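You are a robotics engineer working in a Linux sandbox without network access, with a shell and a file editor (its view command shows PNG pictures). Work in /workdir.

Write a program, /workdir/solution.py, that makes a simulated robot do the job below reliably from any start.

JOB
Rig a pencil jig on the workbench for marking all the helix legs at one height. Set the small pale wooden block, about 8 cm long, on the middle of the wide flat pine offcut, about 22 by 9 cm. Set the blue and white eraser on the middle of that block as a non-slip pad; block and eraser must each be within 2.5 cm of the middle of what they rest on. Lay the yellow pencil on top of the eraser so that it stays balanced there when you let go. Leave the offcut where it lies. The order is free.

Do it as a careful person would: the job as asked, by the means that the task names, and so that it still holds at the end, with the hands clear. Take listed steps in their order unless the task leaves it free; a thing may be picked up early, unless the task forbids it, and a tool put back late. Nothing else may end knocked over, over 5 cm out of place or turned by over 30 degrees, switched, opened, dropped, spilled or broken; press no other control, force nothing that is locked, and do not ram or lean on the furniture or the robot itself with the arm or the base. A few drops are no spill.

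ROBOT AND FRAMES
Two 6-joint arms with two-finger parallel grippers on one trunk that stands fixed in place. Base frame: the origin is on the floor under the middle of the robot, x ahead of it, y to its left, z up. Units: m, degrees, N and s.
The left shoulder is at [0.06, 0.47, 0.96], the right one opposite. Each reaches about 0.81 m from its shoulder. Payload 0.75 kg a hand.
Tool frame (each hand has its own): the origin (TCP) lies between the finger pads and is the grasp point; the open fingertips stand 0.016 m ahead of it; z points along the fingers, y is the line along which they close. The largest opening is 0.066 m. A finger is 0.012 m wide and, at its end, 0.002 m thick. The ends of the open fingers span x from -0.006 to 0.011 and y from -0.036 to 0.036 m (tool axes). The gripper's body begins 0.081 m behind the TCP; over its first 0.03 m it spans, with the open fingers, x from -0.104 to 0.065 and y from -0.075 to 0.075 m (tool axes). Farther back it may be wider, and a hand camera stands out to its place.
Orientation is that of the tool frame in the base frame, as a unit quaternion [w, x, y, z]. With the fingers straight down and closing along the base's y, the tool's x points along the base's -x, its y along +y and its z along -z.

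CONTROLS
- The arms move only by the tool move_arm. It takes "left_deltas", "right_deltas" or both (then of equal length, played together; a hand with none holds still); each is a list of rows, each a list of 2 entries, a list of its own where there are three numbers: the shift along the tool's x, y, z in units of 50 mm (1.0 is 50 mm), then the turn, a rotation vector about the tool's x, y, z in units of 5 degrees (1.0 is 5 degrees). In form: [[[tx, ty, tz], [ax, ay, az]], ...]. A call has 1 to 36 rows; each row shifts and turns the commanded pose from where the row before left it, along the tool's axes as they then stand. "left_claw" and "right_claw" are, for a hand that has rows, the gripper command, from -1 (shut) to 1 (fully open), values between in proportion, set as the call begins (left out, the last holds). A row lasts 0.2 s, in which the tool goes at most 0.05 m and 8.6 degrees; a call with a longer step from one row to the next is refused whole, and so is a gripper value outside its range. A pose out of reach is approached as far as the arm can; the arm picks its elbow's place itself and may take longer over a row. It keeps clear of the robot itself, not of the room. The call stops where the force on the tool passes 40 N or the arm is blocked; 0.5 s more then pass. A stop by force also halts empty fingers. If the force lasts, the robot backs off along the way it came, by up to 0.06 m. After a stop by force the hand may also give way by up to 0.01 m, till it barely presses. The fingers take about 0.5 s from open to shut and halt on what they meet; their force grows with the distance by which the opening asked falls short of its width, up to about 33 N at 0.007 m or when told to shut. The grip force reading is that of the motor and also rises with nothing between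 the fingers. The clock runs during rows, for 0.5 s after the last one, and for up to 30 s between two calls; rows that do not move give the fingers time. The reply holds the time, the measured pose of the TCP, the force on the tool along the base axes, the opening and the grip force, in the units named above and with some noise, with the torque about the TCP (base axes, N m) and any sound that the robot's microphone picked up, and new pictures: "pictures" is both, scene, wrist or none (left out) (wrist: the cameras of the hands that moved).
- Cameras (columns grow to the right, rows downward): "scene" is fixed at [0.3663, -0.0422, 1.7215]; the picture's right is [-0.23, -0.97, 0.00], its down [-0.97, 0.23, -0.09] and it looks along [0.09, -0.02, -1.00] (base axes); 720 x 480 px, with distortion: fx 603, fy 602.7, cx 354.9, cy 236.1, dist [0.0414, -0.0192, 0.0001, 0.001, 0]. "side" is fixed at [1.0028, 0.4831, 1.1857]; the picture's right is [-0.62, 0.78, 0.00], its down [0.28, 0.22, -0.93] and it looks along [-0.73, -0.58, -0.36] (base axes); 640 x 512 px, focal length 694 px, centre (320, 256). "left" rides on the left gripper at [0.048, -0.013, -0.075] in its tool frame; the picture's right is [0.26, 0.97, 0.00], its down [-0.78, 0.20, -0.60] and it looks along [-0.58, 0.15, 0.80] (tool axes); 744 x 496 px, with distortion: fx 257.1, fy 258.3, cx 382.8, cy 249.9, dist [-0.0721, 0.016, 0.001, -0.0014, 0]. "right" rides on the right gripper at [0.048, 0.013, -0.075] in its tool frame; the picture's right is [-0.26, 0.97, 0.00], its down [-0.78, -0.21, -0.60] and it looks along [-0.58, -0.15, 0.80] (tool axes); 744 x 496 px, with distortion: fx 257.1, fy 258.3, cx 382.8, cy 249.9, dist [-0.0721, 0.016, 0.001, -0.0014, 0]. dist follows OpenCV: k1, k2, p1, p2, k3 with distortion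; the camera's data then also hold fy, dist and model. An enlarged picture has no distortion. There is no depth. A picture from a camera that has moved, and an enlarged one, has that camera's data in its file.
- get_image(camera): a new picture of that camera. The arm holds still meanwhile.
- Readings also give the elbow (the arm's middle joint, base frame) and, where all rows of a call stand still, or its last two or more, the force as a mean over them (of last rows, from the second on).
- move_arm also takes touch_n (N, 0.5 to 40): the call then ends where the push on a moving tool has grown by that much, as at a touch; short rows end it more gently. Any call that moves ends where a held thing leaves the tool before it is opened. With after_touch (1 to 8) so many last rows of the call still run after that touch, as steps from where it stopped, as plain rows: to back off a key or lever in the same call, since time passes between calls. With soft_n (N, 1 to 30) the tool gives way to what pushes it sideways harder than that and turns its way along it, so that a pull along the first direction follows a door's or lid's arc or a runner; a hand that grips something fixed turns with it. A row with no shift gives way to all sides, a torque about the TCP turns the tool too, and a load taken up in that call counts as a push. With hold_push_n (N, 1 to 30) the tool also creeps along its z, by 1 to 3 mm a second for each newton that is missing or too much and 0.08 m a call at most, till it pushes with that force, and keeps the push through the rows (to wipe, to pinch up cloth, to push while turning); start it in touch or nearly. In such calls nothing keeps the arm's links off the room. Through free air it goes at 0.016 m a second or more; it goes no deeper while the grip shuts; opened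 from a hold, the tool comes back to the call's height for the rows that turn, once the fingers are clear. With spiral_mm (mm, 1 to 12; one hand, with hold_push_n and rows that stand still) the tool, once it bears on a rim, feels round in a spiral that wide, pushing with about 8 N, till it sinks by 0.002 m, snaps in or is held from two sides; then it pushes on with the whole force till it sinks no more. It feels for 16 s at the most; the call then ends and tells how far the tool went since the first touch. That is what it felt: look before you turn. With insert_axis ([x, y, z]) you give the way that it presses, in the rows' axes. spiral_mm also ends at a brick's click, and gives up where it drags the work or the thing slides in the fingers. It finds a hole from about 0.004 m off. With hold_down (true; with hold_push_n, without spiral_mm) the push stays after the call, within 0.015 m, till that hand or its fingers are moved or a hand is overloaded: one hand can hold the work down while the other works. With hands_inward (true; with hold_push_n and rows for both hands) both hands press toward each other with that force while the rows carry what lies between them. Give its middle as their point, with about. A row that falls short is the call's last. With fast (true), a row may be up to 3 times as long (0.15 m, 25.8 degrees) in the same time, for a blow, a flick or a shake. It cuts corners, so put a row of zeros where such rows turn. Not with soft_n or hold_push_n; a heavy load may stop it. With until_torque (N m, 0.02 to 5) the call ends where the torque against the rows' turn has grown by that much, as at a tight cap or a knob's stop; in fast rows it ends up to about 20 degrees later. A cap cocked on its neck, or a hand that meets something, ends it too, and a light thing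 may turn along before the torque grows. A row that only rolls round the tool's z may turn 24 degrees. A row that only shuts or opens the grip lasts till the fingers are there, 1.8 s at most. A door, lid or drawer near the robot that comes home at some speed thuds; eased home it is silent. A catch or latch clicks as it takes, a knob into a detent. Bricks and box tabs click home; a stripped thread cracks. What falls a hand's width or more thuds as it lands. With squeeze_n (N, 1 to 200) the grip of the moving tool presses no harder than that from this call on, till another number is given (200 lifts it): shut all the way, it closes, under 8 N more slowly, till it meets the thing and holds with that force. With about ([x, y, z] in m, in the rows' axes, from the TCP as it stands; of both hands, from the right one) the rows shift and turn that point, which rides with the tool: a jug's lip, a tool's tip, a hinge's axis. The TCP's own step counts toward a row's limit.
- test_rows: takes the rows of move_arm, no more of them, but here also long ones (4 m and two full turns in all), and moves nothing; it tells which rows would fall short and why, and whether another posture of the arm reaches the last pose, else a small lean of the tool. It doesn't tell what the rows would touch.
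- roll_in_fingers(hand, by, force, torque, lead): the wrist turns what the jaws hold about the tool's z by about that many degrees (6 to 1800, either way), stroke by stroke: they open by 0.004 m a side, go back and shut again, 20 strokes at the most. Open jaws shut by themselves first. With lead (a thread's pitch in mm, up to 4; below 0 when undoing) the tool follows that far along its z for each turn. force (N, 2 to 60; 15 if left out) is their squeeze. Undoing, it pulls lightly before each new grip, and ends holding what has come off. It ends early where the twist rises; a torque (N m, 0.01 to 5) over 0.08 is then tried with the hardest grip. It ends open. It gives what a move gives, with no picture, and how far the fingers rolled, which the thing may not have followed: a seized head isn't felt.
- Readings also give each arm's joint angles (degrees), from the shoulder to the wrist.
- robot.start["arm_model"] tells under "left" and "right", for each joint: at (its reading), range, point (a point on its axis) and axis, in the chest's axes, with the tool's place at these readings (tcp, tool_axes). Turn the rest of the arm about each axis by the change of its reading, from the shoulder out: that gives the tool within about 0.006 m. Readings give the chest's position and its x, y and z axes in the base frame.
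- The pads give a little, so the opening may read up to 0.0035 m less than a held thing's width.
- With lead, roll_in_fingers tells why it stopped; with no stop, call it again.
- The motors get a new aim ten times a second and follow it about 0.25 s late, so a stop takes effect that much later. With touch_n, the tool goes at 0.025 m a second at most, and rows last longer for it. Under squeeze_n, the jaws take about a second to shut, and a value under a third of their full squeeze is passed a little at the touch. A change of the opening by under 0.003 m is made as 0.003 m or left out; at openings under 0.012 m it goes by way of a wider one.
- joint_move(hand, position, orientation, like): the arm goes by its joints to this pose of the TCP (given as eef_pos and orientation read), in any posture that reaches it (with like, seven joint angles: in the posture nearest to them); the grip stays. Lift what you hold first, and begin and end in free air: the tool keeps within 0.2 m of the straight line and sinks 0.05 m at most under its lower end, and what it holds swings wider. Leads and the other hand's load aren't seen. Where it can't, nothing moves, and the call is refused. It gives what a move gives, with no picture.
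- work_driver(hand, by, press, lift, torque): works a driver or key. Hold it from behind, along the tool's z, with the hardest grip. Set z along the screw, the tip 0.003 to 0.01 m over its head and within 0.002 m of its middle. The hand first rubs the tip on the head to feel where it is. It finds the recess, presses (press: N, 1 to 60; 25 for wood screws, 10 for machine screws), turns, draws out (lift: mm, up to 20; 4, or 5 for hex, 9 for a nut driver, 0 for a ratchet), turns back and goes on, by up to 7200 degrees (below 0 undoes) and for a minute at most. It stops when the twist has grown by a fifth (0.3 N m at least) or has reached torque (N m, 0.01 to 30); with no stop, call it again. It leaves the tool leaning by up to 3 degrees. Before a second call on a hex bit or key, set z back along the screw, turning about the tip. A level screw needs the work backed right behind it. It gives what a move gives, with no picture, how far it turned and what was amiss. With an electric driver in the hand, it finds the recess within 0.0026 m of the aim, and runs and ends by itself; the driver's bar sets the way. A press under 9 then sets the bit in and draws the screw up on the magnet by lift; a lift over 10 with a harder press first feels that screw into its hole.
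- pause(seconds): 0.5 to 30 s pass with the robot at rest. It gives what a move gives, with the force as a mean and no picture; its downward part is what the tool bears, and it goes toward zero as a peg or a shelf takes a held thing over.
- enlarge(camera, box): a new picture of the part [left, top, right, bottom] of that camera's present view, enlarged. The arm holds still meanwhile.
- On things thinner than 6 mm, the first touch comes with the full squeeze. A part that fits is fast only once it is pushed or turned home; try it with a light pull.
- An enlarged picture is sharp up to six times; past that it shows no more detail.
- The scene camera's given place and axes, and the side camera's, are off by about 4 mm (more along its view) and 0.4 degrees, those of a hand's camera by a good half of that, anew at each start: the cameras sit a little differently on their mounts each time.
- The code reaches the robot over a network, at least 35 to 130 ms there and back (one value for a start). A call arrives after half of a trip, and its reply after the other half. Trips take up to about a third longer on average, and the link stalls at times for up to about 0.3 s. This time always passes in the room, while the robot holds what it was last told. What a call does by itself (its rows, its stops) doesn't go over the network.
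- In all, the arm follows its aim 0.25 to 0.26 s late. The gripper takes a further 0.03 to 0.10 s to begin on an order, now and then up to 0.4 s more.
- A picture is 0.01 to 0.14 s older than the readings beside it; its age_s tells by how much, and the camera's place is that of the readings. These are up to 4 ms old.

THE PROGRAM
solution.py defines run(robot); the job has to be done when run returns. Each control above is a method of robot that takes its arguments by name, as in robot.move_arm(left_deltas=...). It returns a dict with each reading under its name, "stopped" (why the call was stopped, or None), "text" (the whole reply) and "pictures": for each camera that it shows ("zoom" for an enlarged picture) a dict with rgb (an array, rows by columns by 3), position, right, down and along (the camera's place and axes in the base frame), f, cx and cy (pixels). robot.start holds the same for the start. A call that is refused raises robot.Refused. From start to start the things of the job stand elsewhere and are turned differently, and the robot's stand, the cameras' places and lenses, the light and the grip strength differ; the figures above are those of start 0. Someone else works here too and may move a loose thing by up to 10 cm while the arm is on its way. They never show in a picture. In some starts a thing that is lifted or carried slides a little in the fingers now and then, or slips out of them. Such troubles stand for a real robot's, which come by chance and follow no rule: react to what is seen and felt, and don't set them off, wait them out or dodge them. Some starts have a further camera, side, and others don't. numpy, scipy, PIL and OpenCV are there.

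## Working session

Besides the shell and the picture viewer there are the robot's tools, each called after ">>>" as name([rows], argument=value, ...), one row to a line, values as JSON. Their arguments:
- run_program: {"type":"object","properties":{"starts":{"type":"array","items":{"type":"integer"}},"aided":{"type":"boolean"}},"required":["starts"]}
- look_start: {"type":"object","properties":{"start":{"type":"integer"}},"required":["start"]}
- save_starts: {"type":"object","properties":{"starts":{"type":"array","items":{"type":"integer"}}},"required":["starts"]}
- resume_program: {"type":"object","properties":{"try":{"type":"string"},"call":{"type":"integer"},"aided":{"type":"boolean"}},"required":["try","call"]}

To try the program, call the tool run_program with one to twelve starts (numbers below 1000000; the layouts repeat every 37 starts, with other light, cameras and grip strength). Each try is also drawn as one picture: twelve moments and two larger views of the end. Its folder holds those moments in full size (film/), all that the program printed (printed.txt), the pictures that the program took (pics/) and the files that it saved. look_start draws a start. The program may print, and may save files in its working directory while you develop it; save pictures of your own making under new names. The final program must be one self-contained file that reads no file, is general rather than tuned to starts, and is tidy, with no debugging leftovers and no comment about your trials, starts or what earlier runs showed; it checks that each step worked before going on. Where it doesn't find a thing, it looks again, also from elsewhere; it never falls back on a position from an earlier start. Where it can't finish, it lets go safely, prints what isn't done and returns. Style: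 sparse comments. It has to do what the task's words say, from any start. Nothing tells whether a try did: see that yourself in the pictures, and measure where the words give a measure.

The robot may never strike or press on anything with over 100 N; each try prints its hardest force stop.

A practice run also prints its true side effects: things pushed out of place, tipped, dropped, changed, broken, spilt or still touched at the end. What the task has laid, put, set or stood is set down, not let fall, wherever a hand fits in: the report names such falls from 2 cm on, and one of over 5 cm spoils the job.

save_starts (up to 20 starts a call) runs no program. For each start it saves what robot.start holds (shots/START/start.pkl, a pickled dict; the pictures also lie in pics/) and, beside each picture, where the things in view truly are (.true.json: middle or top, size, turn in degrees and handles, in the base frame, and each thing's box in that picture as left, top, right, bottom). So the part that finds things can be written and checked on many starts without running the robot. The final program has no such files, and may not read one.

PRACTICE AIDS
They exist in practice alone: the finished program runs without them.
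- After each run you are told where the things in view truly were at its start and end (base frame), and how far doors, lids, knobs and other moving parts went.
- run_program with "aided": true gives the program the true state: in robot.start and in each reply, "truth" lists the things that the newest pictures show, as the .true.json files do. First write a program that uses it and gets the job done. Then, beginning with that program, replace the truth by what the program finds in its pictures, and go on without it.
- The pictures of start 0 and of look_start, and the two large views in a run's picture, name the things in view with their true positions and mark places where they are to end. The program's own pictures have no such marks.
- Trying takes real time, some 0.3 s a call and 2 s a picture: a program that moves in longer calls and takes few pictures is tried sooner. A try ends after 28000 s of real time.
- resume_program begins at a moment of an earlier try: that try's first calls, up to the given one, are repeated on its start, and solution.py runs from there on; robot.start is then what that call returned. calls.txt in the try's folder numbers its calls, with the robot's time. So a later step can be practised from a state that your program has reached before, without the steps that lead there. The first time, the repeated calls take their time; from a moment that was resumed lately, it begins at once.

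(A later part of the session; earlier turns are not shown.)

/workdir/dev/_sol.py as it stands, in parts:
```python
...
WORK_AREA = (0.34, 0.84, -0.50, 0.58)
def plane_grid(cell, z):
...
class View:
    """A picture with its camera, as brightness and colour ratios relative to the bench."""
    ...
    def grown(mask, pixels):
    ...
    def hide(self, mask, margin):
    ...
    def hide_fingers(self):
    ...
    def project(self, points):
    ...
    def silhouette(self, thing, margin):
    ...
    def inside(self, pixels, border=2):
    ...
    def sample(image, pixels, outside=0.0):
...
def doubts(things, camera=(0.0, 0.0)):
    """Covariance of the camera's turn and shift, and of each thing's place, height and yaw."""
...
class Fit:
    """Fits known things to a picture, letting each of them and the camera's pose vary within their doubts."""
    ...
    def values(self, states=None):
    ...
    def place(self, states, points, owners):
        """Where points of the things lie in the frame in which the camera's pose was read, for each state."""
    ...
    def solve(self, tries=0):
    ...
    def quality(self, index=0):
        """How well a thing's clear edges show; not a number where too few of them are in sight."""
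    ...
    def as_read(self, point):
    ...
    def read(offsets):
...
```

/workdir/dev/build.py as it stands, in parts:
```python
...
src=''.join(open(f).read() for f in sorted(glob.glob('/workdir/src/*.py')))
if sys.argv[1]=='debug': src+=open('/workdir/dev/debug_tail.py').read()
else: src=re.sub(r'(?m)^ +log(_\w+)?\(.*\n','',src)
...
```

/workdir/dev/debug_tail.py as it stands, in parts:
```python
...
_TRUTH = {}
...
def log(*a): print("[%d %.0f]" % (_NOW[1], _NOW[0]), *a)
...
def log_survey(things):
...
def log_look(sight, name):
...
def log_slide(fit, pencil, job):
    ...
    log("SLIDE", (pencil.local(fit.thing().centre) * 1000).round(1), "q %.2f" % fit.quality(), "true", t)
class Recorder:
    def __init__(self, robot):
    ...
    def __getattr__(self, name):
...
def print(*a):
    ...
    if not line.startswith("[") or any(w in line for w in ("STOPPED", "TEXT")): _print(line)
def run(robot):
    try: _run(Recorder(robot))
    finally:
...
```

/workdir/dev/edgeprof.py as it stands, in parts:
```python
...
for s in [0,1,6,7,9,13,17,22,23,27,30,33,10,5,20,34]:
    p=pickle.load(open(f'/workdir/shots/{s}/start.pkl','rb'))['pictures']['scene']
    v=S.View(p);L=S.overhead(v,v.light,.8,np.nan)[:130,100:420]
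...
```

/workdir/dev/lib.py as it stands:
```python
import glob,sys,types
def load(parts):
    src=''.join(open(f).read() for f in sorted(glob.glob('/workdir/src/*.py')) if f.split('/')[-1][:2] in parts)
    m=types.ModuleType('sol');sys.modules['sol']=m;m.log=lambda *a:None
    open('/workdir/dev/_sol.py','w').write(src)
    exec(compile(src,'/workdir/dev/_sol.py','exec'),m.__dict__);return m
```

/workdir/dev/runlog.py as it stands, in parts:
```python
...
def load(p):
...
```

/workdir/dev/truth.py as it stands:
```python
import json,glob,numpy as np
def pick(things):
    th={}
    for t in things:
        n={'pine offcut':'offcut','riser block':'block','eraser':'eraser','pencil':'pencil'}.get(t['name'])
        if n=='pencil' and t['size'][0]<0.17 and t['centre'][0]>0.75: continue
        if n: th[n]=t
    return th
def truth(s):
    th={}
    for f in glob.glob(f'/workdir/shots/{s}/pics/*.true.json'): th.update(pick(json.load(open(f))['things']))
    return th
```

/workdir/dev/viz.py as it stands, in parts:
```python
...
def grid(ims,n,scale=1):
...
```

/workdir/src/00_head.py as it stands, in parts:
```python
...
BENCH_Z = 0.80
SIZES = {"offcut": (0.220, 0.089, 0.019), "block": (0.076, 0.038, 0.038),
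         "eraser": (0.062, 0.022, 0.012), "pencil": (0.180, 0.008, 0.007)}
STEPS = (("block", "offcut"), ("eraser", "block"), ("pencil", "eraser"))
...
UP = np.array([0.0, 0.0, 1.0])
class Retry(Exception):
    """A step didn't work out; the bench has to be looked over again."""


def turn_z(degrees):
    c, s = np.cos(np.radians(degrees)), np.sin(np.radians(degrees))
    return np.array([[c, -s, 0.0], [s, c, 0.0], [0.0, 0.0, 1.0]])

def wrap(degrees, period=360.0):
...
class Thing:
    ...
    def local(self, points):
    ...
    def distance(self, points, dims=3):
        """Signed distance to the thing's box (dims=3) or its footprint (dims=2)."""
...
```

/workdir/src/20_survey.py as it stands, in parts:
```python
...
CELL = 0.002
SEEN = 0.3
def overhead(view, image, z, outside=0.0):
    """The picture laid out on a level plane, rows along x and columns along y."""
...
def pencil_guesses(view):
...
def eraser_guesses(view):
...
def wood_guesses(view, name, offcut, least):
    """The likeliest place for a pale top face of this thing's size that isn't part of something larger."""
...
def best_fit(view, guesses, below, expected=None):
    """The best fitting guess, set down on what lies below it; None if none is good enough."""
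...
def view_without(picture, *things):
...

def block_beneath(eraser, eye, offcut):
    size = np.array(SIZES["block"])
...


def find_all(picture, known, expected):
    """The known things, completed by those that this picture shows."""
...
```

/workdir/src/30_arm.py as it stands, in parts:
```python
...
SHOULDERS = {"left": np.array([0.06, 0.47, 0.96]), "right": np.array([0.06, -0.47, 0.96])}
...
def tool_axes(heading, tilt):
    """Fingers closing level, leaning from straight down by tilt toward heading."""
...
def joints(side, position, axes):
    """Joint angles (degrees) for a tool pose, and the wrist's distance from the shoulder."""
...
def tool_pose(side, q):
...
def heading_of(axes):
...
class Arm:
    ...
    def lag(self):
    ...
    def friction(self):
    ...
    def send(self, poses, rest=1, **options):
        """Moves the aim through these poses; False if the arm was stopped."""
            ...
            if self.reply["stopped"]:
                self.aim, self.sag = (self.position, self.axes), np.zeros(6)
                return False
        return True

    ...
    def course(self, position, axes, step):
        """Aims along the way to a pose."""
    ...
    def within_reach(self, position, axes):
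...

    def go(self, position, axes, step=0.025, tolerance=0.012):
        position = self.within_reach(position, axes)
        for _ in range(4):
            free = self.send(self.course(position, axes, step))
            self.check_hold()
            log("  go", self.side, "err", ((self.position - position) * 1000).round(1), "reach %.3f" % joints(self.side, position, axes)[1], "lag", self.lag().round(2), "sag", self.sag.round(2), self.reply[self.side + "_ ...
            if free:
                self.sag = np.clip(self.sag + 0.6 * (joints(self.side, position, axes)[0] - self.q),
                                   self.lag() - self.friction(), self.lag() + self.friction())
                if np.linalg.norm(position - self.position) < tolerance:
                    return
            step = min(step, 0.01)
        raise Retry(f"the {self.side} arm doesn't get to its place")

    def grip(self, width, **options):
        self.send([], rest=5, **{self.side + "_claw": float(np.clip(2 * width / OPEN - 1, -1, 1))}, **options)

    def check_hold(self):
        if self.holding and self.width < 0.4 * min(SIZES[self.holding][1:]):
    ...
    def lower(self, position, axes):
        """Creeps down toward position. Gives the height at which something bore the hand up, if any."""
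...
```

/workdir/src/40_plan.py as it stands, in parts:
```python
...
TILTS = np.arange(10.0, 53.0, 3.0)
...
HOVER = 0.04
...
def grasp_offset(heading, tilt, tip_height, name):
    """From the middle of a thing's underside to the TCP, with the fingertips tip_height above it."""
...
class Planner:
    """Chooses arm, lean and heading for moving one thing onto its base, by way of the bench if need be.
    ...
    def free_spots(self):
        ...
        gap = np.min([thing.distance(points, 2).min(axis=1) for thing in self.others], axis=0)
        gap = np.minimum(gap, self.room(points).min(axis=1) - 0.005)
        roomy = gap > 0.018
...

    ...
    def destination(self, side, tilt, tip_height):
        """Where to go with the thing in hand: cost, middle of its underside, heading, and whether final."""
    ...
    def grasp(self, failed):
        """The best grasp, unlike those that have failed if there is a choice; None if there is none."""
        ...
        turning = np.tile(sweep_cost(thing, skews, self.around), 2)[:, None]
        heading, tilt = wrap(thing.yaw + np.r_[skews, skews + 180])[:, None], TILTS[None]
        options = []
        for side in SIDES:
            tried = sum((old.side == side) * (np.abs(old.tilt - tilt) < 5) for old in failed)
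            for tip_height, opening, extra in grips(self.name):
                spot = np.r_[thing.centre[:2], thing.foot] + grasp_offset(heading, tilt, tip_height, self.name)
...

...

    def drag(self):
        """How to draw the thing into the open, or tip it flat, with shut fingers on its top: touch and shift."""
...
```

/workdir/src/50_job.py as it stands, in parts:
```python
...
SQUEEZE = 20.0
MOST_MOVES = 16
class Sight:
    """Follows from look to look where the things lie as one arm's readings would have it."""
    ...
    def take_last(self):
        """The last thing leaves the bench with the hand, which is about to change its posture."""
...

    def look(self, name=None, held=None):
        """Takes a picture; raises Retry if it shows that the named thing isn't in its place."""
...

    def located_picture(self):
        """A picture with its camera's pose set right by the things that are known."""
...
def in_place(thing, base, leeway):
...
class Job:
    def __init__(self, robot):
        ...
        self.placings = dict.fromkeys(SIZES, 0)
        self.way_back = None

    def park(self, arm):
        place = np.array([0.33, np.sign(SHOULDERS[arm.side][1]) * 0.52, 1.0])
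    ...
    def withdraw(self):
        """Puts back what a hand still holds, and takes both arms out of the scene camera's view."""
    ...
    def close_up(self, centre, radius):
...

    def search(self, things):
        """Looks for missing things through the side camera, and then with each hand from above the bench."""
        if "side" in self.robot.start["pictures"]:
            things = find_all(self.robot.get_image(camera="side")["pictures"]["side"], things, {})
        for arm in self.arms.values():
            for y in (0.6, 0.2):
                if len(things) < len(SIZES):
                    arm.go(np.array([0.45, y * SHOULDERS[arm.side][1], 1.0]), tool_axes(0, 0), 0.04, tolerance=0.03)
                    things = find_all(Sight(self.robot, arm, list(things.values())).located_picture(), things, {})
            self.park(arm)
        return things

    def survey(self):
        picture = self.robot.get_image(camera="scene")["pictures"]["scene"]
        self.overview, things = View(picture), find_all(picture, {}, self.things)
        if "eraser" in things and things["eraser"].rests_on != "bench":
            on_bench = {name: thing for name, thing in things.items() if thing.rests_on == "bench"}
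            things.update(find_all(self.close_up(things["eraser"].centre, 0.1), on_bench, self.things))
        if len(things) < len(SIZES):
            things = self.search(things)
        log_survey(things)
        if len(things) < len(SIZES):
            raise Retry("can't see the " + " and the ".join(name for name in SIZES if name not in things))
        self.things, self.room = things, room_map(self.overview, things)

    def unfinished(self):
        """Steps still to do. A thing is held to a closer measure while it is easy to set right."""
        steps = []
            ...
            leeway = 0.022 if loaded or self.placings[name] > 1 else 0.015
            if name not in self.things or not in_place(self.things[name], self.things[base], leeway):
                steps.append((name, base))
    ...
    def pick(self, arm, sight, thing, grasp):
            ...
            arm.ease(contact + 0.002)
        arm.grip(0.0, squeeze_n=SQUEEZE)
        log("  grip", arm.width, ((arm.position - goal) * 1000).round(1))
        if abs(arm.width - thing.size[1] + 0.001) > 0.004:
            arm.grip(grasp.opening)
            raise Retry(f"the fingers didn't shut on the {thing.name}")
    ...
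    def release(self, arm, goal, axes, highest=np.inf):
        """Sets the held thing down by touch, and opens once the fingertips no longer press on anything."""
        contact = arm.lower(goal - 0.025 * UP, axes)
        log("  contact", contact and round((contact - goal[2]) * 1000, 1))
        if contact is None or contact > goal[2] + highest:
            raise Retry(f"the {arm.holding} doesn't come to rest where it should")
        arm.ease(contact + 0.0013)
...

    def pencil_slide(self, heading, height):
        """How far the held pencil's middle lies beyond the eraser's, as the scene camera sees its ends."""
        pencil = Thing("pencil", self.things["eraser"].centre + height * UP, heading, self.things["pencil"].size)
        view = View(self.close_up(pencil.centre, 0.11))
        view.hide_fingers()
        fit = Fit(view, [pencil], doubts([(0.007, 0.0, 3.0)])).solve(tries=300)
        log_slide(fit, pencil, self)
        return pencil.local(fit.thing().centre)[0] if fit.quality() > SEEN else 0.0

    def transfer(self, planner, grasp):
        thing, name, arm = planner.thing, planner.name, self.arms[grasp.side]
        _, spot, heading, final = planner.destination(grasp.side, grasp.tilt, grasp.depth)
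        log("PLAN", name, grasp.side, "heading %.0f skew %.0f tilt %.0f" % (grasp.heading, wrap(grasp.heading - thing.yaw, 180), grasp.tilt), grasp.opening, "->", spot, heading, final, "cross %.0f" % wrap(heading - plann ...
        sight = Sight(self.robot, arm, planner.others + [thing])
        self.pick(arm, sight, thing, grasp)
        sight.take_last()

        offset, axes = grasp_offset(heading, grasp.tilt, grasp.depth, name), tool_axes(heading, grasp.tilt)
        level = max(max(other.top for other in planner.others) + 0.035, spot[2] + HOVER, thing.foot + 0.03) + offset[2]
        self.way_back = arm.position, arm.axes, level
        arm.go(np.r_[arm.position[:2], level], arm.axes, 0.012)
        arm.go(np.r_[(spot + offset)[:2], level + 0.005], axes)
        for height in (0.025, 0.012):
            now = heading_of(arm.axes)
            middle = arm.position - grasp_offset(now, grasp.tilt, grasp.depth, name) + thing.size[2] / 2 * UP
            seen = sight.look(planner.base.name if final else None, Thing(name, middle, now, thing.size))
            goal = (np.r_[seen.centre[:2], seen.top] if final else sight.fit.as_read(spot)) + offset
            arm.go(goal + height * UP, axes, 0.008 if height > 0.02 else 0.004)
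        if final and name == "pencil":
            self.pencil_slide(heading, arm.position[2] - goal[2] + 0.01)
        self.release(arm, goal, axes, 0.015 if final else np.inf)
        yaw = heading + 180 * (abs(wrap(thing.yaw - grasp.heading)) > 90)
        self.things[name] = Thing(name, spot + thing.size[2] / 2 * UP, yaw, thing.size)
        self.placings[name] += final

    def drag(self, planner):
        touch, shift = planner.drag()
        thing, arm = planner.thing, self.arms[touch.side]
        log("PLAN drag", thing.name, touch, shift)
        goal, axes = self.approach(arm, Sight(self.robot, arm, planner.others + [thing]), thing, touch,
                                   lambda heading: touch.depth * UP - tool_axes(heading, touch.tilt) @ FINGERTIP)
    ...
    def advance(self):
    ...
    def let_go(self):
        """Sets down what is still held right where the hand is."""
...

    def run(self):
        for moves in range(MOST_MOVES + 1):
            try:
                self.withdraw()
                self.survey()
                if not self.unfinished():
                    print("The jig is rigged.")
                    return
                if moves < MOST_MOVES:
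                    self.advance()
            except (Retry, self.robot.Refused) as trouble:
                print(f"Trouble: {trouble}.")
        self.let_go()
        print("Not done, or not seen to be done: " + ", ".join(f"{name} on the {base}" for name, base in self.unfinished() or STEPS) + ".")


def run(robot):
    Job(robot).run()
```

```bash
cd /workdir/dev; python - <<'E'
from runlog import *
from truth import pick
import glob,re
for d in sorted(glob.glob('/workdir/runs/00[5-8]_*')):
    try: L=pickle.load(open(d+'/log.pkl','rb'))
    except: continue
    last={};out=[]
    for i,e in enumerate(L):
        if e.get('pictures') and e.get('truth'):
            th=pick(e['truth'])
            for n,t in th.items():
                c=np.array(t['centre'])
                if n in last and np.linalg.norm(c-last[n][0])>0.004 and abs(c[2]-last[n][0][2])<0.0015 and c[2]<0.868:
                    out.append(f"{i+1}:{n} {((c-last[n][0])*1000).round().astype(int).tolist()[:2]} z{c[2]:.3f}")
                last[n]=(c,i)
    print(d.split('/')[-1],out[:6])
E
python - <<'E'
import glob,re,numpy as np
# qualities of the others in looks, and of the target
rows=[]
for f in sorted(glob.glob('/workdir/runs/008_*/log.txt')):
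    L=open(f).read().split('\n')
    for i,l in enumerate(L):
        m=re.search(r'LOOK (\w+) rot.*?t \[.*?\] (.*?)( held|$)',l)
        if m and m.group(1)!='None':
            t=m.group(2).split();q={t[k]:float(t[k+1]) for k in range(0,len(t),2)}
            tq=q.pop(m.group(1)[:3]);o=[v for v in q.values() if v==v]
            if tq<.42 or (o and max(o)<.45): print(f.split('/')[-2],l.split(']')[0],m.group(1),tq,q,'HELD' if 'held' in l else '','TROUBLE' if 'Trouble' in L[i+1] else '')
E
```

```text
005_start0 ['120:pencil [1, -4] z0.803']
005_start2 ['85:eraser [62, 69] z0.806']
006_start0 ['38:eraser [-23, -84] z0.806']
006_start1 []
007_start10 ['53:eraser [-46, -49] z0.806']
007_start11 []
007_start12 ['85:eraser [58, -16] z0.806', '88:eraser [38, -11] z0.806']
007_start13 []
007_start2 []
007_start3 []
007_start4 []
007_start5 ['95:eraser [-10, -44] z0.806', '98:eraser [-11, -47] z0.806']
007_start6 ['115:eraser [4, 3] z0.806']
007_start7 ['68:eraser [-4, 5] z0.806', '74:eraser [-4, -57] z0.806']
007_start8 []
007_start9 []
008_start13 []
008_start14 []
008_start15 []
008_start16 ['56:eraser [31, 85] z0.806']
008_start17 []
008_start18 []
008_start19 []
008_start20 []
008_start21 ['48:eraser [-42, -23] z0.806']
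008_start22 []
008_start6 []
008_start7 ['81:eraser [-2, -15] z0.806', '86:eraser [-18, 52] z0.806', '89:eraser [-3, 9] z0.806']
008_start13 [47 67 block 0.16 {'off': 0.61, 'era': 0.6, 'pen': nan}  TROUBLE
008_start13 [78 110 block 0.35 {'off': 0.63, 'pen': 0.66} HELD 
008_start13 [80 112 block 0.26 {'off': 0.64, 'pen': 0.66} HELD 
008_start14 [199 248 pencil 0.24 {'off': 0.65, 'blo': 0.17, 'era': 0.0}  TROUBLE
008_start14 [205 261 pencil 0.19 {'off': 0.66, 'blo': 0.18, 'era': 0.0}  TROUBLE
008_start14 [211 273 pencil 0.0 {'off': 0.68, 'blo': 0.18, 'era': 0.01}  TROUBLE
008_start14 [217 286 pencil 0.0 {'off': 0.66, 'blo': 0.18, 'era': 0.0}  TROUBLE
008_start14 [223 299 pencil 0.22 {'off': 0.65, 'blo': 0.18, 'era': 0.0}  TROUBLE
008_start14 [230 313 pencil 0.0 {'off': 0.7, 'blo': 0.15, 'era': 0.0}  TROUBLE
008_start14 [238 328 pencil 0.01 {'off': 0.69, 'blo': 0.15, 'era': 0.0}  TROUBLE
008_start14 [245 342 pencil 0.0 {'off': 0.68, 'blo': 0.17, 'era': 0.0}  TROUBLE
008_start14 [251 355 pencil 0.01 {'off': 0.7, 'blo': 0.16, 'era': 0.0}  TROUBLE
008_start14 [258 369 pencil 0.01 {'off': 0.62, 'blo': 0.16, 'era': 0.0}  TROUBLE
008_start14 [265 383 pencil 0.0 {'off': 0.68, 'blo': 0.18, 'era': 0.01}  TROUBLE
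008_start14 [272 397 pencil 0.01 {'off': 0.71, 'blo': 0.1, 'era': 0.0}  TROUBLE
008_start15 [154 184 pencil 0.61 {'off': 0.37, 'blo': 0.41, 'era': 0.28}  
008_start16 [56 73 eraser 0.0 {'off': 0.74, 'blo': nan, 'pen': nan}  TROUBLE
008_start16 [161 222 pencil 0.6 {'off': nan, 'blo': 0.41, 'era': nan}  
008_start16 [182 256 pencil 0.54 {'off': nan, 'blo': 0.44, 'era': nan}  
008_start18 [113 135 pencil 0.59 {'off': 0.28, 'blo': nan, 'era': nan}  
008_start19 [81 97 block 0.39 {'off': 0.7, 'pen': 0.62} HELD 
008_start19 [128 161 pencil 0.5 {'off': 0.37, 'blo': nan, 'era': nan}  
008_start20 [189 219 eraser 0.24 {'off': 0.78, 'blo': nan} HELD TROUBLE
008_start20 [285 329 pencil 0.0 {'off': 0.63, 'blo': 0.03, 'era': 0.5}  TROUBLE
008_start20 [299 353 pencil 0.0 {'off': 0.64, 'blo': 0.05, 'era': 0.49}  TROUBLE
008_start20 [313 377 pencil 0.0 {'off': 0.62, 'blo': 0.08, 'era': 0.21}  TROUBLE
008_start20 [327 402 pencil 0.0 {'off': 0.64, 'blo': 0.03, 'era': 0.44}  TROUBLE
008_start20 [334 415 pencil 0.37 {'off': 0.78, 'blo': 0.05, 'era': 0.0}  
008_start20 [336 417 pencil 0.25 {'off': 0.76, 'blo': 0.05, 'era': 0.01}  
008_start20 [340 422 pencil 0.26 {'off': 0.75, 'blo': 0.14, 'era': 0.01}  
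008_start20 [361 457 pencil 0.29 {'off': 0.77, 'blo': -0.01, 'era': 0.12}  
008_start20 [363 459 pencil 0.3 {'off': 0.75, 'blo': -0.01, 'era': 0.3}  
008_start20 [386 494 pencil 0.37 {'off': 0.77, 'blo': 0.33, 'era': 0.46}  
008_start20 [388 496 pencil 0.3 {'off': 0.75, 'blo': 0.31, 'era': 0.44}  
008_start20 [413 532 pencil 0.0 {'off': 0.62, 'blo': 0.09, 'era': 0.23}  TROUBLE
008_start20 [426 556 pencil 0.0 {'off': 0.6, 'blo': 0.07, 'era': 0.37}  TROUBLE
008_start20 [439 580 pencil 0.0 {'off': 0.64, 'blo': 0.01, 'era': 0.51}  TROUBLE
008_start20 [452 604 pencil 0.0 {'off': 0.65, 'blo': 0.04, 'era': 0.52}  TROUBLE
008_start21 [10 19 block 0.4 {'off': 0.63, 'era': 0.56, 'pen': nan}  
008_start21 [50 68 eraser 0.0 {'off': nan, 'blo': nan, 'pen': nan}  TROUBLE
008_start22 [51 77 block 0.58 {'off': nan, 'era': 0.43, 'pen': nan}  
008_start22 [151 204 block 0.39 {'off': 0.67, 'pen': nan} HELD 
008_start22 [194 257 eraser 0.18 {'off': 0.65, 'blo': 0.39} HELD TROUBLE
008_start22 [242 320 eraser 0.41 {'off': 0.65, 'blo': 0.34} HELD 
008_start7 [86 108 eraser 0.0 {'off': 0.74, 'blo': nan, 'pen': nan}  TROUBLE
```

```bash
cd /workdir; cp -r src dev/src_008; python - <<'E'
import re
def sub(path, old, new, count=1):
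    s=open(path).read()
    assert s.count(old)>=1, (path, old)
    open(path,'w').write(s.replace(old,new,count))

sub('src/00_head.py','''    """A step didn't work out; the bench has to be looked over again."""
''','''    """A step didn't work out; the bench has to be looked over again."""

    def __init__(self, message, lost=None):
        super().__init__(message)
        self.lost = lost
''')

s=open('src/20_survey.py').read()
a=s.index('def block_beneath');
s=s[:a]+'''def find_all(picture, known, expected, least=0.45):
    """The known things, completed by those that this picture shows."""
    things = dict(known)

    def find(name, view, guesses, supports):
        below = [supports[other] for other in list(SIZES)[:list(SIZES).index(name)] if supports.get(other)]
        hint = expected.get(name) if name in ("offcut", "eraser") else None
        return known.get(name) or best_fit(view, guesses, below, hint)

    whole = View(picture)
    pencil = find("pencil", whole, pencil_guesses(whole), expected | known)
    under_pencil = view_without(picture, pencil)
    wood = view_without(picture, pencil, find("eraser", under_pencil, eraser_guesses(whole), expected | known))
    things["offcut"] = find("offcut", wood, wood_guesses(wood, "offcut", None, least), things)

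    # A block on the offcut hardly shows from above, so the hand camera's word stands unless it shows elsewhere.
    stacked = expected.get("block")
    if not (stacked and things["offcut"] and things["offcut"].distance(stacked.centre, 2) < 0):
        stacked = None
    things["block"] = find("block", wood, wood_guesses(wood, "block", things["offcut"], 0.9 if stacked else least), things) or stacked
    things["eraser"] = find("eraser", under_pencil, eraser_guesses(whole), things)
    things["pencil"] = find("pencil", whole, pencil_guesses(whole), things)
    return {name: thing for name, thing in things.items() if thing}


def front_edge(view):
    """The first overhead row that lies on the bench: the last one where the brightness rises all along y."""
    near = plane_grid(CELL, BENCH_Z)[:95]
    pixels = view.project(near)
    light = view.sample(view.light, pixels[:, view.inside(pixels).all(axis=0) & (np.abs(near[0, :, 1]) < 0.33)])
    return np.flatnonzero(np.median(light[3:] - light[:-3], axis=1) > 0.1).max(initial=0) + 1


def room_map(view, things):
    """A function that tells how far points are from the bench's edge and from clutter on it."""
    light, blue, red = (overhead(view, image, BENCH_Z, -9.0) for image in (view.light, view.blue, view.red))
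    bare = (light > -0.8) & (np.abs(blue) < 0.12) & (np.abs(red) < 0.09)
    for thing in things.values():
        bare |= overhead(view, view.silhouette(thing, 0.004), BENCH_Z) > 0.5
    bare = ~View.grown(~View.grown(bare, 3), 3)
    bare[:front_edge(view)] = False
    room = cv2.distanceTransform(bare.astype(np.uint8), cv2.DIST_L2, 5) * CELL
    return lambda points: View.sample(room, (points[..., :2] - WORK_AREA[::2])[..., ::-1] / CELL)
'''
open('src/20_survey.py','w').write(s)

sub('src/30_arm.py','''                self.aim, self.sag = (self.position, self.axes), np.zeros(6)
''','''                self.aim = tool_pose(self.side, self.q + self.sag)
''')
s=open('src/30_arm.py').read()
a=s.index('    def go(');b=s.index('    def grip(')
s=s[:a]+'''    def go(self, position, axes, step=0.025, tolerance=0.012):
        position = self.within_reach(position, axes)
        target, reach = joints(self.side, position, axes)
        closing_in = step <= 0.01 and position[2] < self.position[2]
        for _ in range(4):
            free = self.send(self.course(position, axes, step))
            self.check_hold()
            log("  go", self.side, "err", ((self.position - position) * 1000).round(1), "reach %.3f" % reach, "lag", self.lag().round(2), "sag", self.sag.round(2), self.reply[self.side + "_wrist_force"], self.width)
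            if closing_in and self.position[2] > position[2] + 0.014:
                raise Retry(f"the {self.side} hand met something on its way down")
            if free and reach > 0.38:
                self.sag = np.clip(self.sag + 0.6 * (target - self.q), self.lag() - self.friction(), self.lag() + self.friction())
            if free and np.linalg.norm(position - self.position) < tolerance:
                return
            step = min(step, 0.01)
        raise Retry(f"the {self.side} arm doesn't get to its place")

'''+s[b:]
open('src/30_arm.py','w').write(s)

sub('src/40_plan.py','''        heading, tilt = wrap(thing.yaw + np.r_[skews, skews + 180])[:, None], TILTS[None]
''','''        heading, tilt = wrap(thing.yaw + np.r_[skews, skews + 180])[:, None], TILTS[None]
        if self.name == "pencil":
            # Leaning fingers touch it with a corner only, which doesn't turn it.
            turning = turning * (1 + (tilt / 22) ** 3)
''')
sub('src/40_plan.py','''self.room(points).min(axis=1) - 0.005)''','''self.room(points).min(axis=1) - 0.008)''')

p='src/50_job.py'
s=open(p).read()
a=s.index('    def look(');b=s.index('    def located_picture')
s=s[:a]+'''    def put_back(self, thing):
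        """The thing has been set down at about this place."""
        self.things, self.mean = self.things + [thing], np.r_[self.mean, np.zeros(4)]
        self.covariance = np.pad(self.covariance, (0, 4))
        self.covariance[-4:, -4:] = doubts([(0.005, 0.0005, 5.0)])[6:, 6:]

    def last_in_room(self):
        """The last thing, as it lies among the others."""
        thing = self.things[-1]
        return replace(thing, centre=thing.centre + np.r_[self.mean[-4:-2], 0], yaw=thing.yaw + np.degrees(self.mean[-1]))

    def look(self, name=None, least=0.33, held=None):
        """Takes a picture; raises Retry if it shows that the named thing isn't in its place."""
        view = View(self.robot.get_image(camera=self.arm.side)["pictures"][self.arm.side])
        view.hide_fingers()
        if held and held.name == "pencil":
            view.hide(view.silhouette(replace(held, size=held.size * [0.9, 1, 1]), 0.008) & (view.blue < -0.25), 3)
        elif held:
            view.hide(view.silhouette(held, 0.004), 3)
        covariance = self.covariance + doubts([(0.0007, 0.0003, 0.7)] * len(self.things), camera=(0.6, 0.0015))
        self.fit = Fit(view, self.things, covariance, self.mean, self.arm.position).solve(tries=2000)
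        self.mean, self.covariance = self.fit.values(), self.fit.covariance()
        log_look(self, name)
        if name is None:
            return None
        index = [thing.name for thing in self.things].index(name)
        if self.fit.quality(index) < least:
            raise Retry(f"the {name} isn't where it should be", lost=name)
        return self.fit.thing(index)

'''+s[b:]
a=s.index('    def search(');b=s.index('    def unfinished')
s=s[:a]+'''    def search(self, things):
        """Looks for missing things with each hand from above the bench."""
        for arm in self.arms.values():
            for y in (0.7, 0.25):
                if len(things) < len(SIZES):
                    arm.go(np.array([0.47, y * SHOULDERS[arm.side][1], 1.0]), tool_axes(0, 10), 0.04, tolerance=0.03)
                    picture = Sight(self.robot, arm, list(things.values())).located_picture()
                    things = find_all(picture, things, self.things, least=0.7)
            self.park(arm)
        return things

    def survey(self):
        picture = self.robot.get_image(camera="scene")["pictures"]["scene"]
        self.overview, things = View(picture), find_all(picture, {}, self.things)
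        on_bench = {name: thing for name, thing in things.items() if thing.rests_on == "bench"}
        if "offcut" in things and len(on_bench) < len(SIZES):
            things |= find_all(self.close_up(things["offcut"].centre + 0.04 * UP, 0.11), on_bench, self.things)
        log_forget(things)
        if len(things) < len(SIZES):
            things = self.search(things)
        log_survey(things)
        if len(things) < len(SIZES):
            self.vain_searches += 1
            raise Retry("can't see the " + " and the ".join(name for name in SIZES if name not in things))
        self.things, self.room = things, room_map(self.overview, things)

'''+s[b:]
open(p,'w').write(s)
sub(p,'''        self.way_back = None
''','''        self.way_back = None
        self.vain_searches = 0
''')
sub(p,'''            if name not in self.things or not in_place(''','''            if not {name, base} <= set(self.things) or not in_place(''')
sub(p,'''        if abs(arm.width - thing.size[1] + 0.001) > 0.004:
''','''        if not -0.005 < arm.width - thing.size[1] < (-0.0002 if thing.name == "pencil" else 0.003):
''')
sub(p,'''        contact = arm.lower(goal - 0.025 * UP, axes)
        log("  contact", contact and round((contact - goal[2]) * 1000, 1))
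        if contact is None or contact > goal[2] + highest:
''','''        contact = arm.lower(goal - 0.025 * UP, axes)
        log("  contact", contact and round((contact - goal[2]) * 1000, 1))
        if contact is None or not -0.012 < contact - goal[2] < highest:
''')
s=open(p).read()
a=s.index('    def pencil_slide(');b=s.index('    def drag(')
s=s[:a]+'''    def pencil_slide(self, heading, height):
        """From the eraser's middle to the held pencil's, along the pencil, as the scene camera sees its ends."""
        pencil = Thing("pencil", self.things["eraser"].centre + height * UP, heading, np.array(SIZES["pencil"]))
        view = View(self.close_up(pencil.centre, 0.11))
        view.hide_fingers()
        fit = Fit(view, [pencil], doubts([(0.007, 0.0, 3.0)])).solve(tries=300)
        log_slide(fit, pencil, self)
        slide = pencil.local(fit.thing().centre)[0]
        return pencil.axes[:, 0] * (slide if fit.quality() > SEEN and abs(slide) > 0.004 else 0.0)

    def transfer(self, planner, grasp):
        thing, name, arm = planner.thing, planner.name, self.arms[grasp.side]
        _, spot, heading, final = planner.destination(grasp.side, grasp.tilt, grasp.depth)
        log("PLAN", name, grasp.side, "heading %.0f skew %.0f tilt %.0f" % (grasp.heading, wrap(grasp.heading - thing.yaw, 180), grasp.tilt), grasp.opening, "->", spot, heading, final, "cross %.0f" % wrap(heading - planner.base.yaw, 180))
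        base = planner.base.name if final else None
        sight = Sight(self.robot, arm, planner.others + [thing])
        self.pick(arm, sight, thing, grasp)
        sight.take_last()

        offset, axes = grasp_offset(heading, grasp.tilt, grasp.depth, name), tool_axes(heading, grasp.tilt)
        level = max(max(other.top for other in planner.others) + 0.035, spot[2] + HOVER, thing.foot + 0.03) + offset[2]
        self.way_back = arm.position, arm.axes, level
        arm.go(np.r_[arm.position[:2], level], arm.axes, 0.012)
        arm.go(np.r_[(spot + offset)[:2], level + 0.005], axes)
        for height in (0.025, 0.012):
            now = heading_of(arm.axes)
            middle = arm.position - grasp_offset(now, grasp.tilt, grasp.depth, name) + thing.size[2] / 2 * UP
            seen = sight.look(base, 0.12, Thing(name, middle, now, thing.size))
            goal = (np.r_[seen.centre[:2], seen.top] if final else sight.fit.as_read(spot)) + offset
            if base == "eraser" and height < 0.02:
                goal -= self.pencil_slide(heading, arm.position[2] - goal[2] + 0.01)
            arm.go(goal + height * UP, axes, 0.008 if height > 0.02 else 0.004)
        self.release(arm, goal, axes, 0.015 if final else np.inf)
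        self.placings[name] += final

        yaw = heading + 180 * (abs(wrap(thing.yaw - grasp.heading)) > 90)
        sight.put_back(Thing(name, spot + thing.size[2] / 2 * UP, yaw, thing.size, rests_on=base or "bench"))
        sight.look(name, 0.12)
        self.things[name] = sight.last_in_room()
        log_placed(self.things, name)

'''+s[b:]
open(p,'w').write(s)
sub(p,'''        arm.grip(0.0, squeeze_n=SQUEEZE)
''','''        del self.things[thing.name]
        arm.grip(0.0, squeeze_n=SQUEEZE)
''')
s=open(p).read()
a=s.index('    def run(self):');b=s.index('def run(robot)')
s=s[:a]+'''    def run(self):
        for moves in range(MOST_MOVES + 1):
            try:
                self.withdraw()
                self.survey()
                if not self.unfinished():
                    print("The jig is rigged.")
                    return
                if moves < MOST_MOVES:
                    self.advance()
            except (Retry, self.robot.Refused) as trouble:
                print(f"Trouble: {trouble}.")
                self.things.pop(getattr(trouble, "lost", None), None)
                if self.vain_searches > 2:
                    break
        self.let_go()
        print("Not done, or not seen to be done: " + ", ".join(f"{name} on the {base}" for name, base in self.unfinished() or STEPS) + ".")


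'''+s[b:]
open(p,'w').write(s)

s=open('dev/debug_tail.py').read()
s=s.replace('class Recorder:','''def log_forget(things):
    pass
def log_placed(things, name):
    if name in _TRUTH and 'offcut' in _TRUTH:
        e = (things[name].centre - things['offcut'].centre) - (np.array(_TRUTH[name]['centre']) - _TRUTH['offcut']['centre'])
        log("PLACED", name, "err", (e * 1000).round(1), "yaw %.1f" % wrap(things[name].yaw - _TRUTH[name]['yaw'], 180))
class Recorder:''')
open('dev/debug_tail.py','w').write(s)
E
python --version; cd dev; cat > edgetest.py <<'E'
from lib import load as L_
from runlog import *
from viz import grid
import sys,os
S=L_(['00','10','20'])
ims=[]
for s in sorted(int(x) for x in os.listdir('/workdir/shots')):
    if s<int(sys.argv[1]): continue
    p=pickle.load(open(f'/workdir/shots/{s}/start.pkl','rb'))['pictures']['scene']
    v=S.View(p);r=S.front_edge(v)
    im=S.overhead(v,p['rgb'][:,:,::-1].astype(np.float32),.8).astype(np.uint8)[:150,60:460].copy()
    im[r,::4]=(0,0,255);im[r,1::4]=(0,0,255);cv2.putText(im,f'{s} {.34+r*.002:.3f}',(5,145),0,.6,(255,0,0),2);ims.append(im)
cv2.imwrite('o.png',grid(ims[:40],4))
E
python edgetest.py 0
```

```text
Python 3.13.15
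```

View /workdir/dev/o.png

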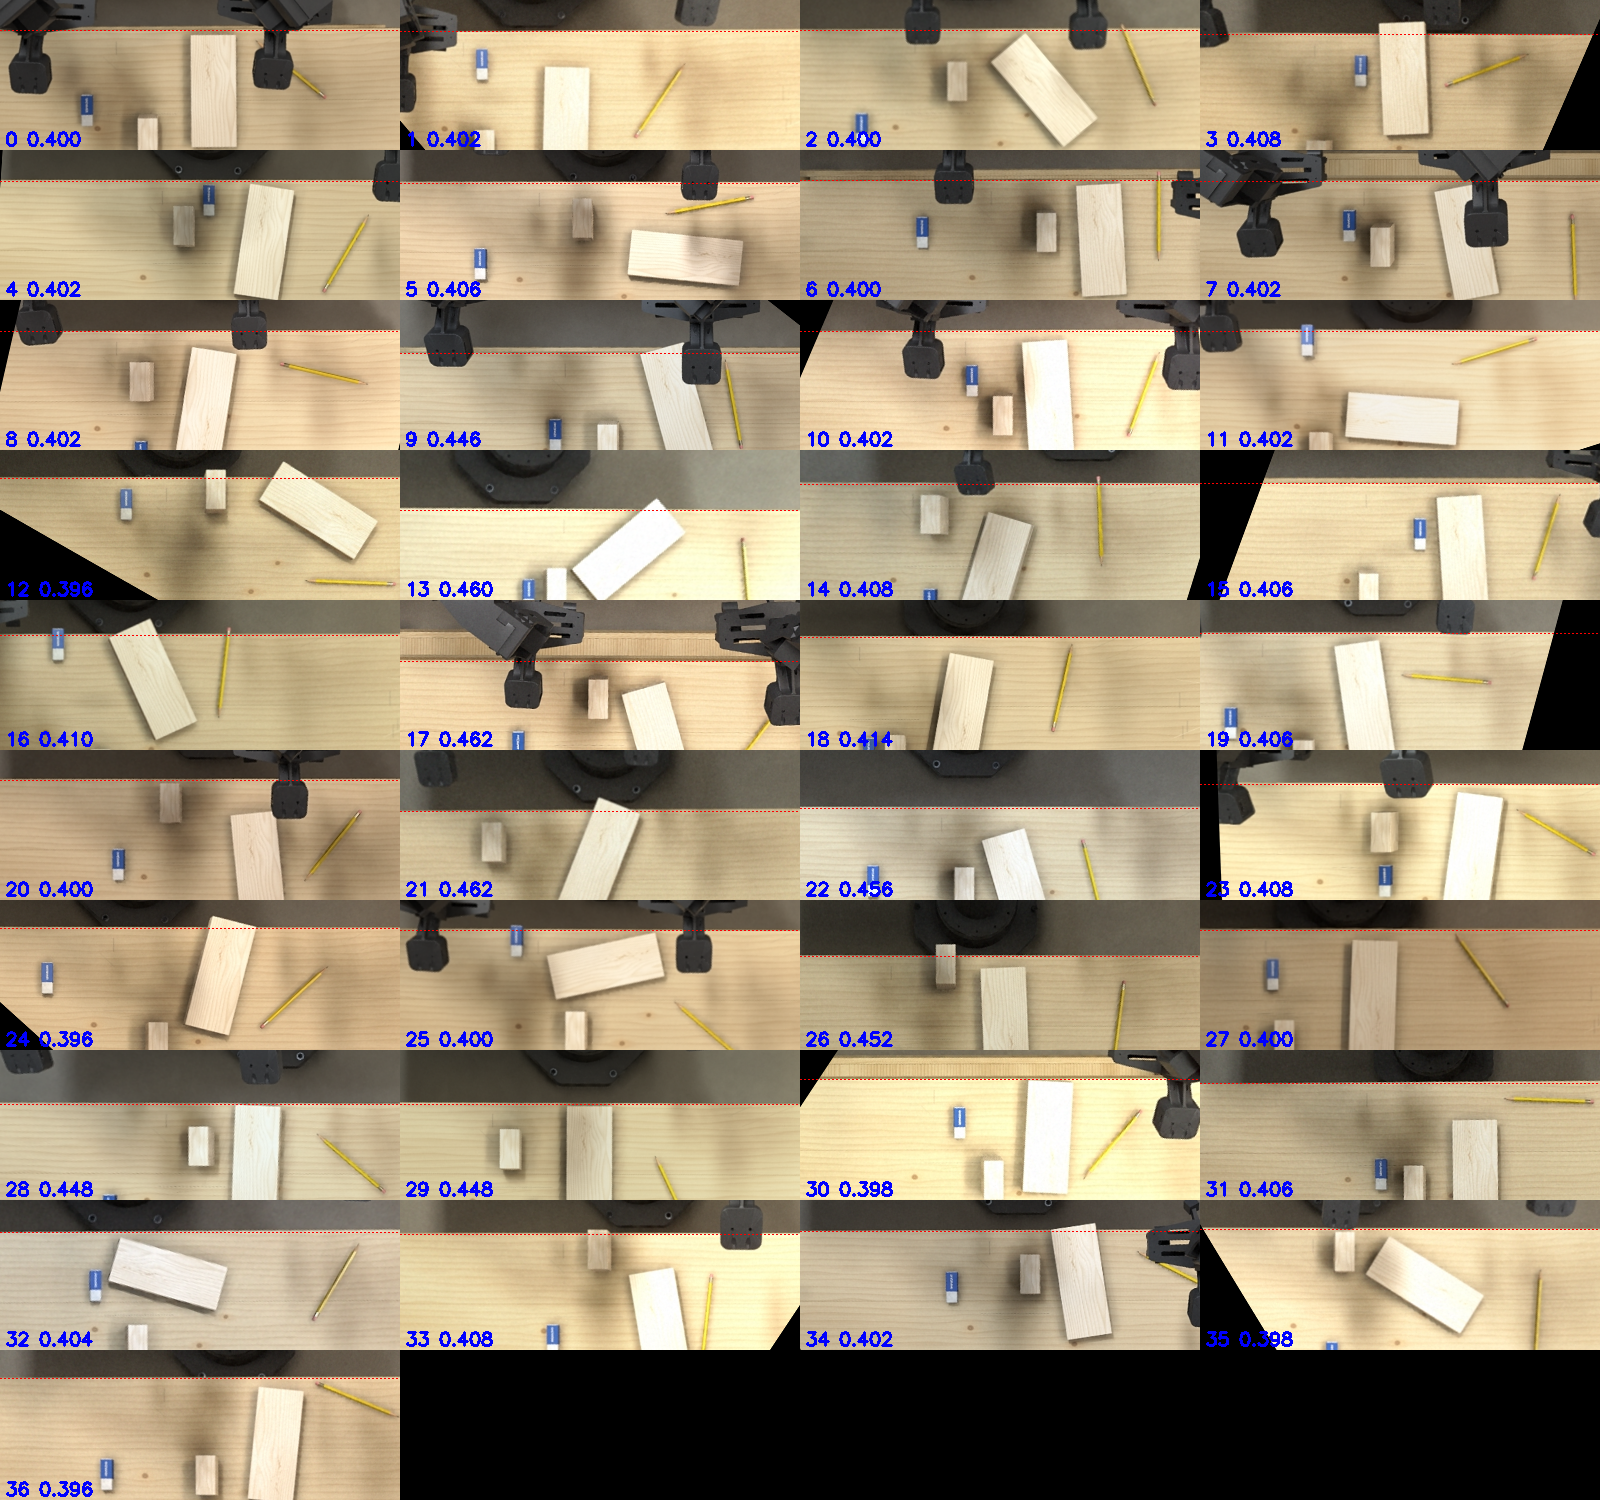

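```bash
cd /workdir/dev; cat > plantest.py <<'E'
from lib import load
from truth import *
import time,sys,pickle
S=load(['00','10','20','30','40'])
for s in [int(a) for a in sys.argv[1:]] or range(37):
    th=truth(s)
    edge=.34+.002*S.front_edge(S.View(pickle.load(open(f'/workdir/shots/{s}/start.pkl','rb'))['pictures']['scene']))
    bare=lambda p: np.minimum(p[...,0]-edge,edge+.30-p[...,0])
    if s==12: th['pencil']=dict(centre=[.6,.29,.803],yaw=90)
    T={n:S.Thing(n,np.array(t['centre']),t['yaw'],np.array(S.SIZES[n])) for n,t in th.items()}
    o=f'{s:2d} e{edge*100:.0f}';t0=time.time()
    for n,b in S.STEPS:
        o+=' | '
        for k in range(3):
            P=S.Planner(T,n,b,bare);g=P.grasp([])
            if g is None: o+='NONE';break
            c,spot,h,final=P.destination(g.side,g.tilt,g.depth)
            sk=S.wrap(g.heading-T[n].yaw,180)
            t=T[n];pp=np.r_[t.centre[:2],t.foot]+S.grasp_offset(g.heading,g.tilt,g.depth,n)
            d1=S.joints(g.side,pp,S.tool_axes(g.heading,g.tilt))[1];d2=S.joints(g.side,spot+S.grasp_offset(h,g.tilt,g.depth,n),S.tool_axes(h,g.tilt))[1]
            o+=f"{g.side[0].upper()} t{g.tilt:.0f} s{sk:.0f} {d1*100:.0f}>{d2*100:.0f} h{h:.0f}"+(f' x{S.wrap(h-T[b].yaw,180):.0f}' if final else f' ({spot[0]*100:.0f},{spot[1]*100:.0f}) => ')
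            T[n]=S.Thing(n,spot+[0,0,t.size[2]/2],h,t.size)
            if final:break
    print(o,f'{time.time()-t0:.0f}s',flush=True)
E
python plantest.py
```

```text
 0 e40 | R t43 s5 55>55 h30 x30 | R t43 s0 44>56 h22 x-8 | L t37 s0 50>55 h0 x-22 2s
 1 e40 | R t37 s0 52>55 h38 x40 | R t37 s0 38>55 h38 x0 | L t25 s0 50>56 h-120 (48,8) => R t40 s0 55>54 h38 x0 1s
 2 e40 | L t46 s-20 57>50 h8 x-32 | R t19 s0 52>53 h105 (46,-7) => L t37 s6 55>50 h0 x-8 | L t22 s0 40>54 h0 x0 2s
 3 e41 | R t43 s5 55>55 h82 x80 | R t37 s12 48>55 h75 x-8 | L t31 s0 41>55 h-90 x15 1s
 4 e40 | L t34 s-10 56>46 h-15 x-6 | L t19 s0 53>51 h-15 x0 | L t22 s0 44>51 h-15 x0 0s
 5 e41 | L t34 s-10 56>46 h-45 x51 | R t28 s0 48>54 h90 (46,0) => L t28 s0 54>48 h-45 x0 | L t19 s0 41>52 h-45 x0 1s
 6 e40 | L t19 s0 52>46 h-15 x-18 | R t28 s0 48>54 h90 (46,0) => L t28 s0 54>44 h-15 x0 | L t19 s0 37>47 h-15 x0 1s
 7 e40 | L t40 s-10 56>50 h22 x12 | R t28 s0 51>54 h90 (46,0) => L t25 s6 54>52 h22 x0 | L t19 s0 45>54 h22 x0 1s
 8 e40 | R t43 s0 48>56 h45 x54 | R t46 s12 56>56 h22 x-22 | L t43 s0 47>56 h0 x-22 2s
 9 e45 | L t46 s-15 58>50 h22 x8 | R t43 s12 55>55 h90 (51,0) => L t34 s12 55>51 h15 x-8 | L t22 s0 46>53 h15 x0 0s
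10 e40 | L t40 s-10 56>47 h-15 x-18 | L t40 s-18 56>47 h-15 x0 | L t22 s0 42>53 h-15 x0 0s
11 e40 | R t46 s5 54>57 h45 x-41 | R t22 s0 42>54 h90 (46,-2) => L t40 s0 53>55 h-38 x-82 | L t40 s0 37>56 h-38 x0 3s
12 e40 | L t19 s0 53>46 h45 x-13 | R t28 s0 45>54 h90 (46,0) => L t25 s6 54>46 h45 x0 | L t13 s7 55>47 h45 x0 1s
13 e46 | R t46 s5 56>58 h38 x88 | R t46 s0 54>58 h38 x0 | L t34 s0 45>56 h8 x-30 1s
14 e41 | R t43 s0 46>57 h45 x61 | R t46 s6 55>56 h45 x0 | L t43 s0 37>57 h-15 x-60 2s
15 e41 | R t43 s10 57>54 h105 (48,-5) => L t37 s5 55>47 h-15 x-19 | L t22 s0 55>52 h-15 x0 | L t22 s0 40>52 h-15 x0 0s
16 e41 | R t37 s5 55>47 h22 x-2 | R t19 s0 36>53 h22 x0 | L t19 s0 54>52 h-90 (46,8) => R t37 s0 57>47 h22 x0 1s
17 e46 | L t37 s-5 55>52 h-30 x-46 | R t40 s0 54>56 h90 (51,0) => L t37 s6 55>52 h-30 x0 | L t31 s0 45>54 h-30 x0 0s
18 e41 | R t34 s5 55>54 h38 x48 | R t34 s0 52>54 h38 x0 | L t46 s0 41>57 h-30 x-68 1s
19 e41 | R t37 s5 55>51 h38 x30 | R t28 s0 45>54 h38 x0 | L t19 s0 53>58 h45 (51,10) => R t43 s0 58>49 h38 x0 1s
20 e40 | L t37 s-10 55>50 h-22 x-28 | R t28 s0 53>54 h90 (46,0) => L t28 s0 54>53 h-22 x0 | L t25 s0 43>54 h-22 x0 1s
21 e46 | R t40 s0 43>56 h45 x67 | R t43 s6 56>55 h45 x0 | L t49 s7 58>56 h0 x-45 1s
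22 e46 | R t43 s10 56>58 h-30 (53,-7) => L t46 s-10 57>54 h-38 x-54 | R t31 s0 49>56 h105 (51,-7) => L t43 s6 57>55 h-38 x0 | L t43 s0 50>55 h-38 x0 1s
23 e41 | L t34 s-10 56>45 h-15 x-8 | L t46 s-18 58>43 h-8 x8 | L t19 s0 45>51 h-8 x0 0s
24 e40 | R t46 s10 56>54 h68 x82 | R t40 s-6 37>56 h68 x0 | L t31 s0 45>56 h-98 x15 1s
25 e40 | R t46 s15 57>55 h90 x-12 | R t37 s0 40>55 h75 x-15 | L t31 s-7 55>55 h-98 x8 1s
26 e45 | L t46 s-20 58>54 h-38 x-40 | R t40 s6 55>57 h120 (51,-10) => L t46 s6 57>54 h-38 x0 | L t40 s0 45>56 h-38 x0 1s
27 e40 | R t31 s0 53>54 h38 x40 | R t31 s0 40>54 h38 x0 | L t19 s0 50>54 h-120 (48,13) => R t46 s0 58>49 h38 x0 1s
28 e45 | L t37 s-10 55>49 h-22 x-20 | R t43 s6 55>56 h105 (51,-5) => L t40 s6 56>48 h-22 x0 | L t25 s0 50>53 h-22 x0 0s
29 e45 | R t40 s0 47>55 h38 x38 | R t46 s12 57>54 h38 x0 | L t46 s-7 56>57 h-15 x-52 1s
30 e40 | L t46 s-15 57>48 h8 x10 | L t43 s-18 56>48 h8 x0 | L t22 s0 45>53 h8 x0 0s
31 e41 | L t43 s-15 57>48 h-8 x-8 | L t46 s-24 58>48 h-8 x0 | L t25 s0 39>54 h-8 x0 0s
32 e40 | R t40 s5 56>53 h98 x24 | R t31 s12 43>55 h98 x0 | L t34 s0 36>57 h-68 x15 1s
33 e41 | L t25 s0 53>54 h-22 x-32 | R t43 s12 55>55 h105 (48,-2) => L t31 s6 55>52 h-22 x0 | L t25 s0 48>54 h-22 x0 0s
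34 e40 | L t19 s0 54>48 h-8 x-16 | R t28 s0 53>54 h90 (46,0) => L t28 s0 54>45 h-15 x-8 | L t19 s0 43>48 h-15 x0 1s
35 e40 | R t43 s0 45>56 h60 x2 | R t46 s12 55>56 h68 x8 | L t31 s0 44>56 h-98 x15 1s
36 e40 | L t43 s-15 56>48 h15 x21 | R t28 s0 53>54 h90 (46,0) => L t25 s6 54>52 h15 x0 | L t19 s0 42>53 h15 x0 1s
```

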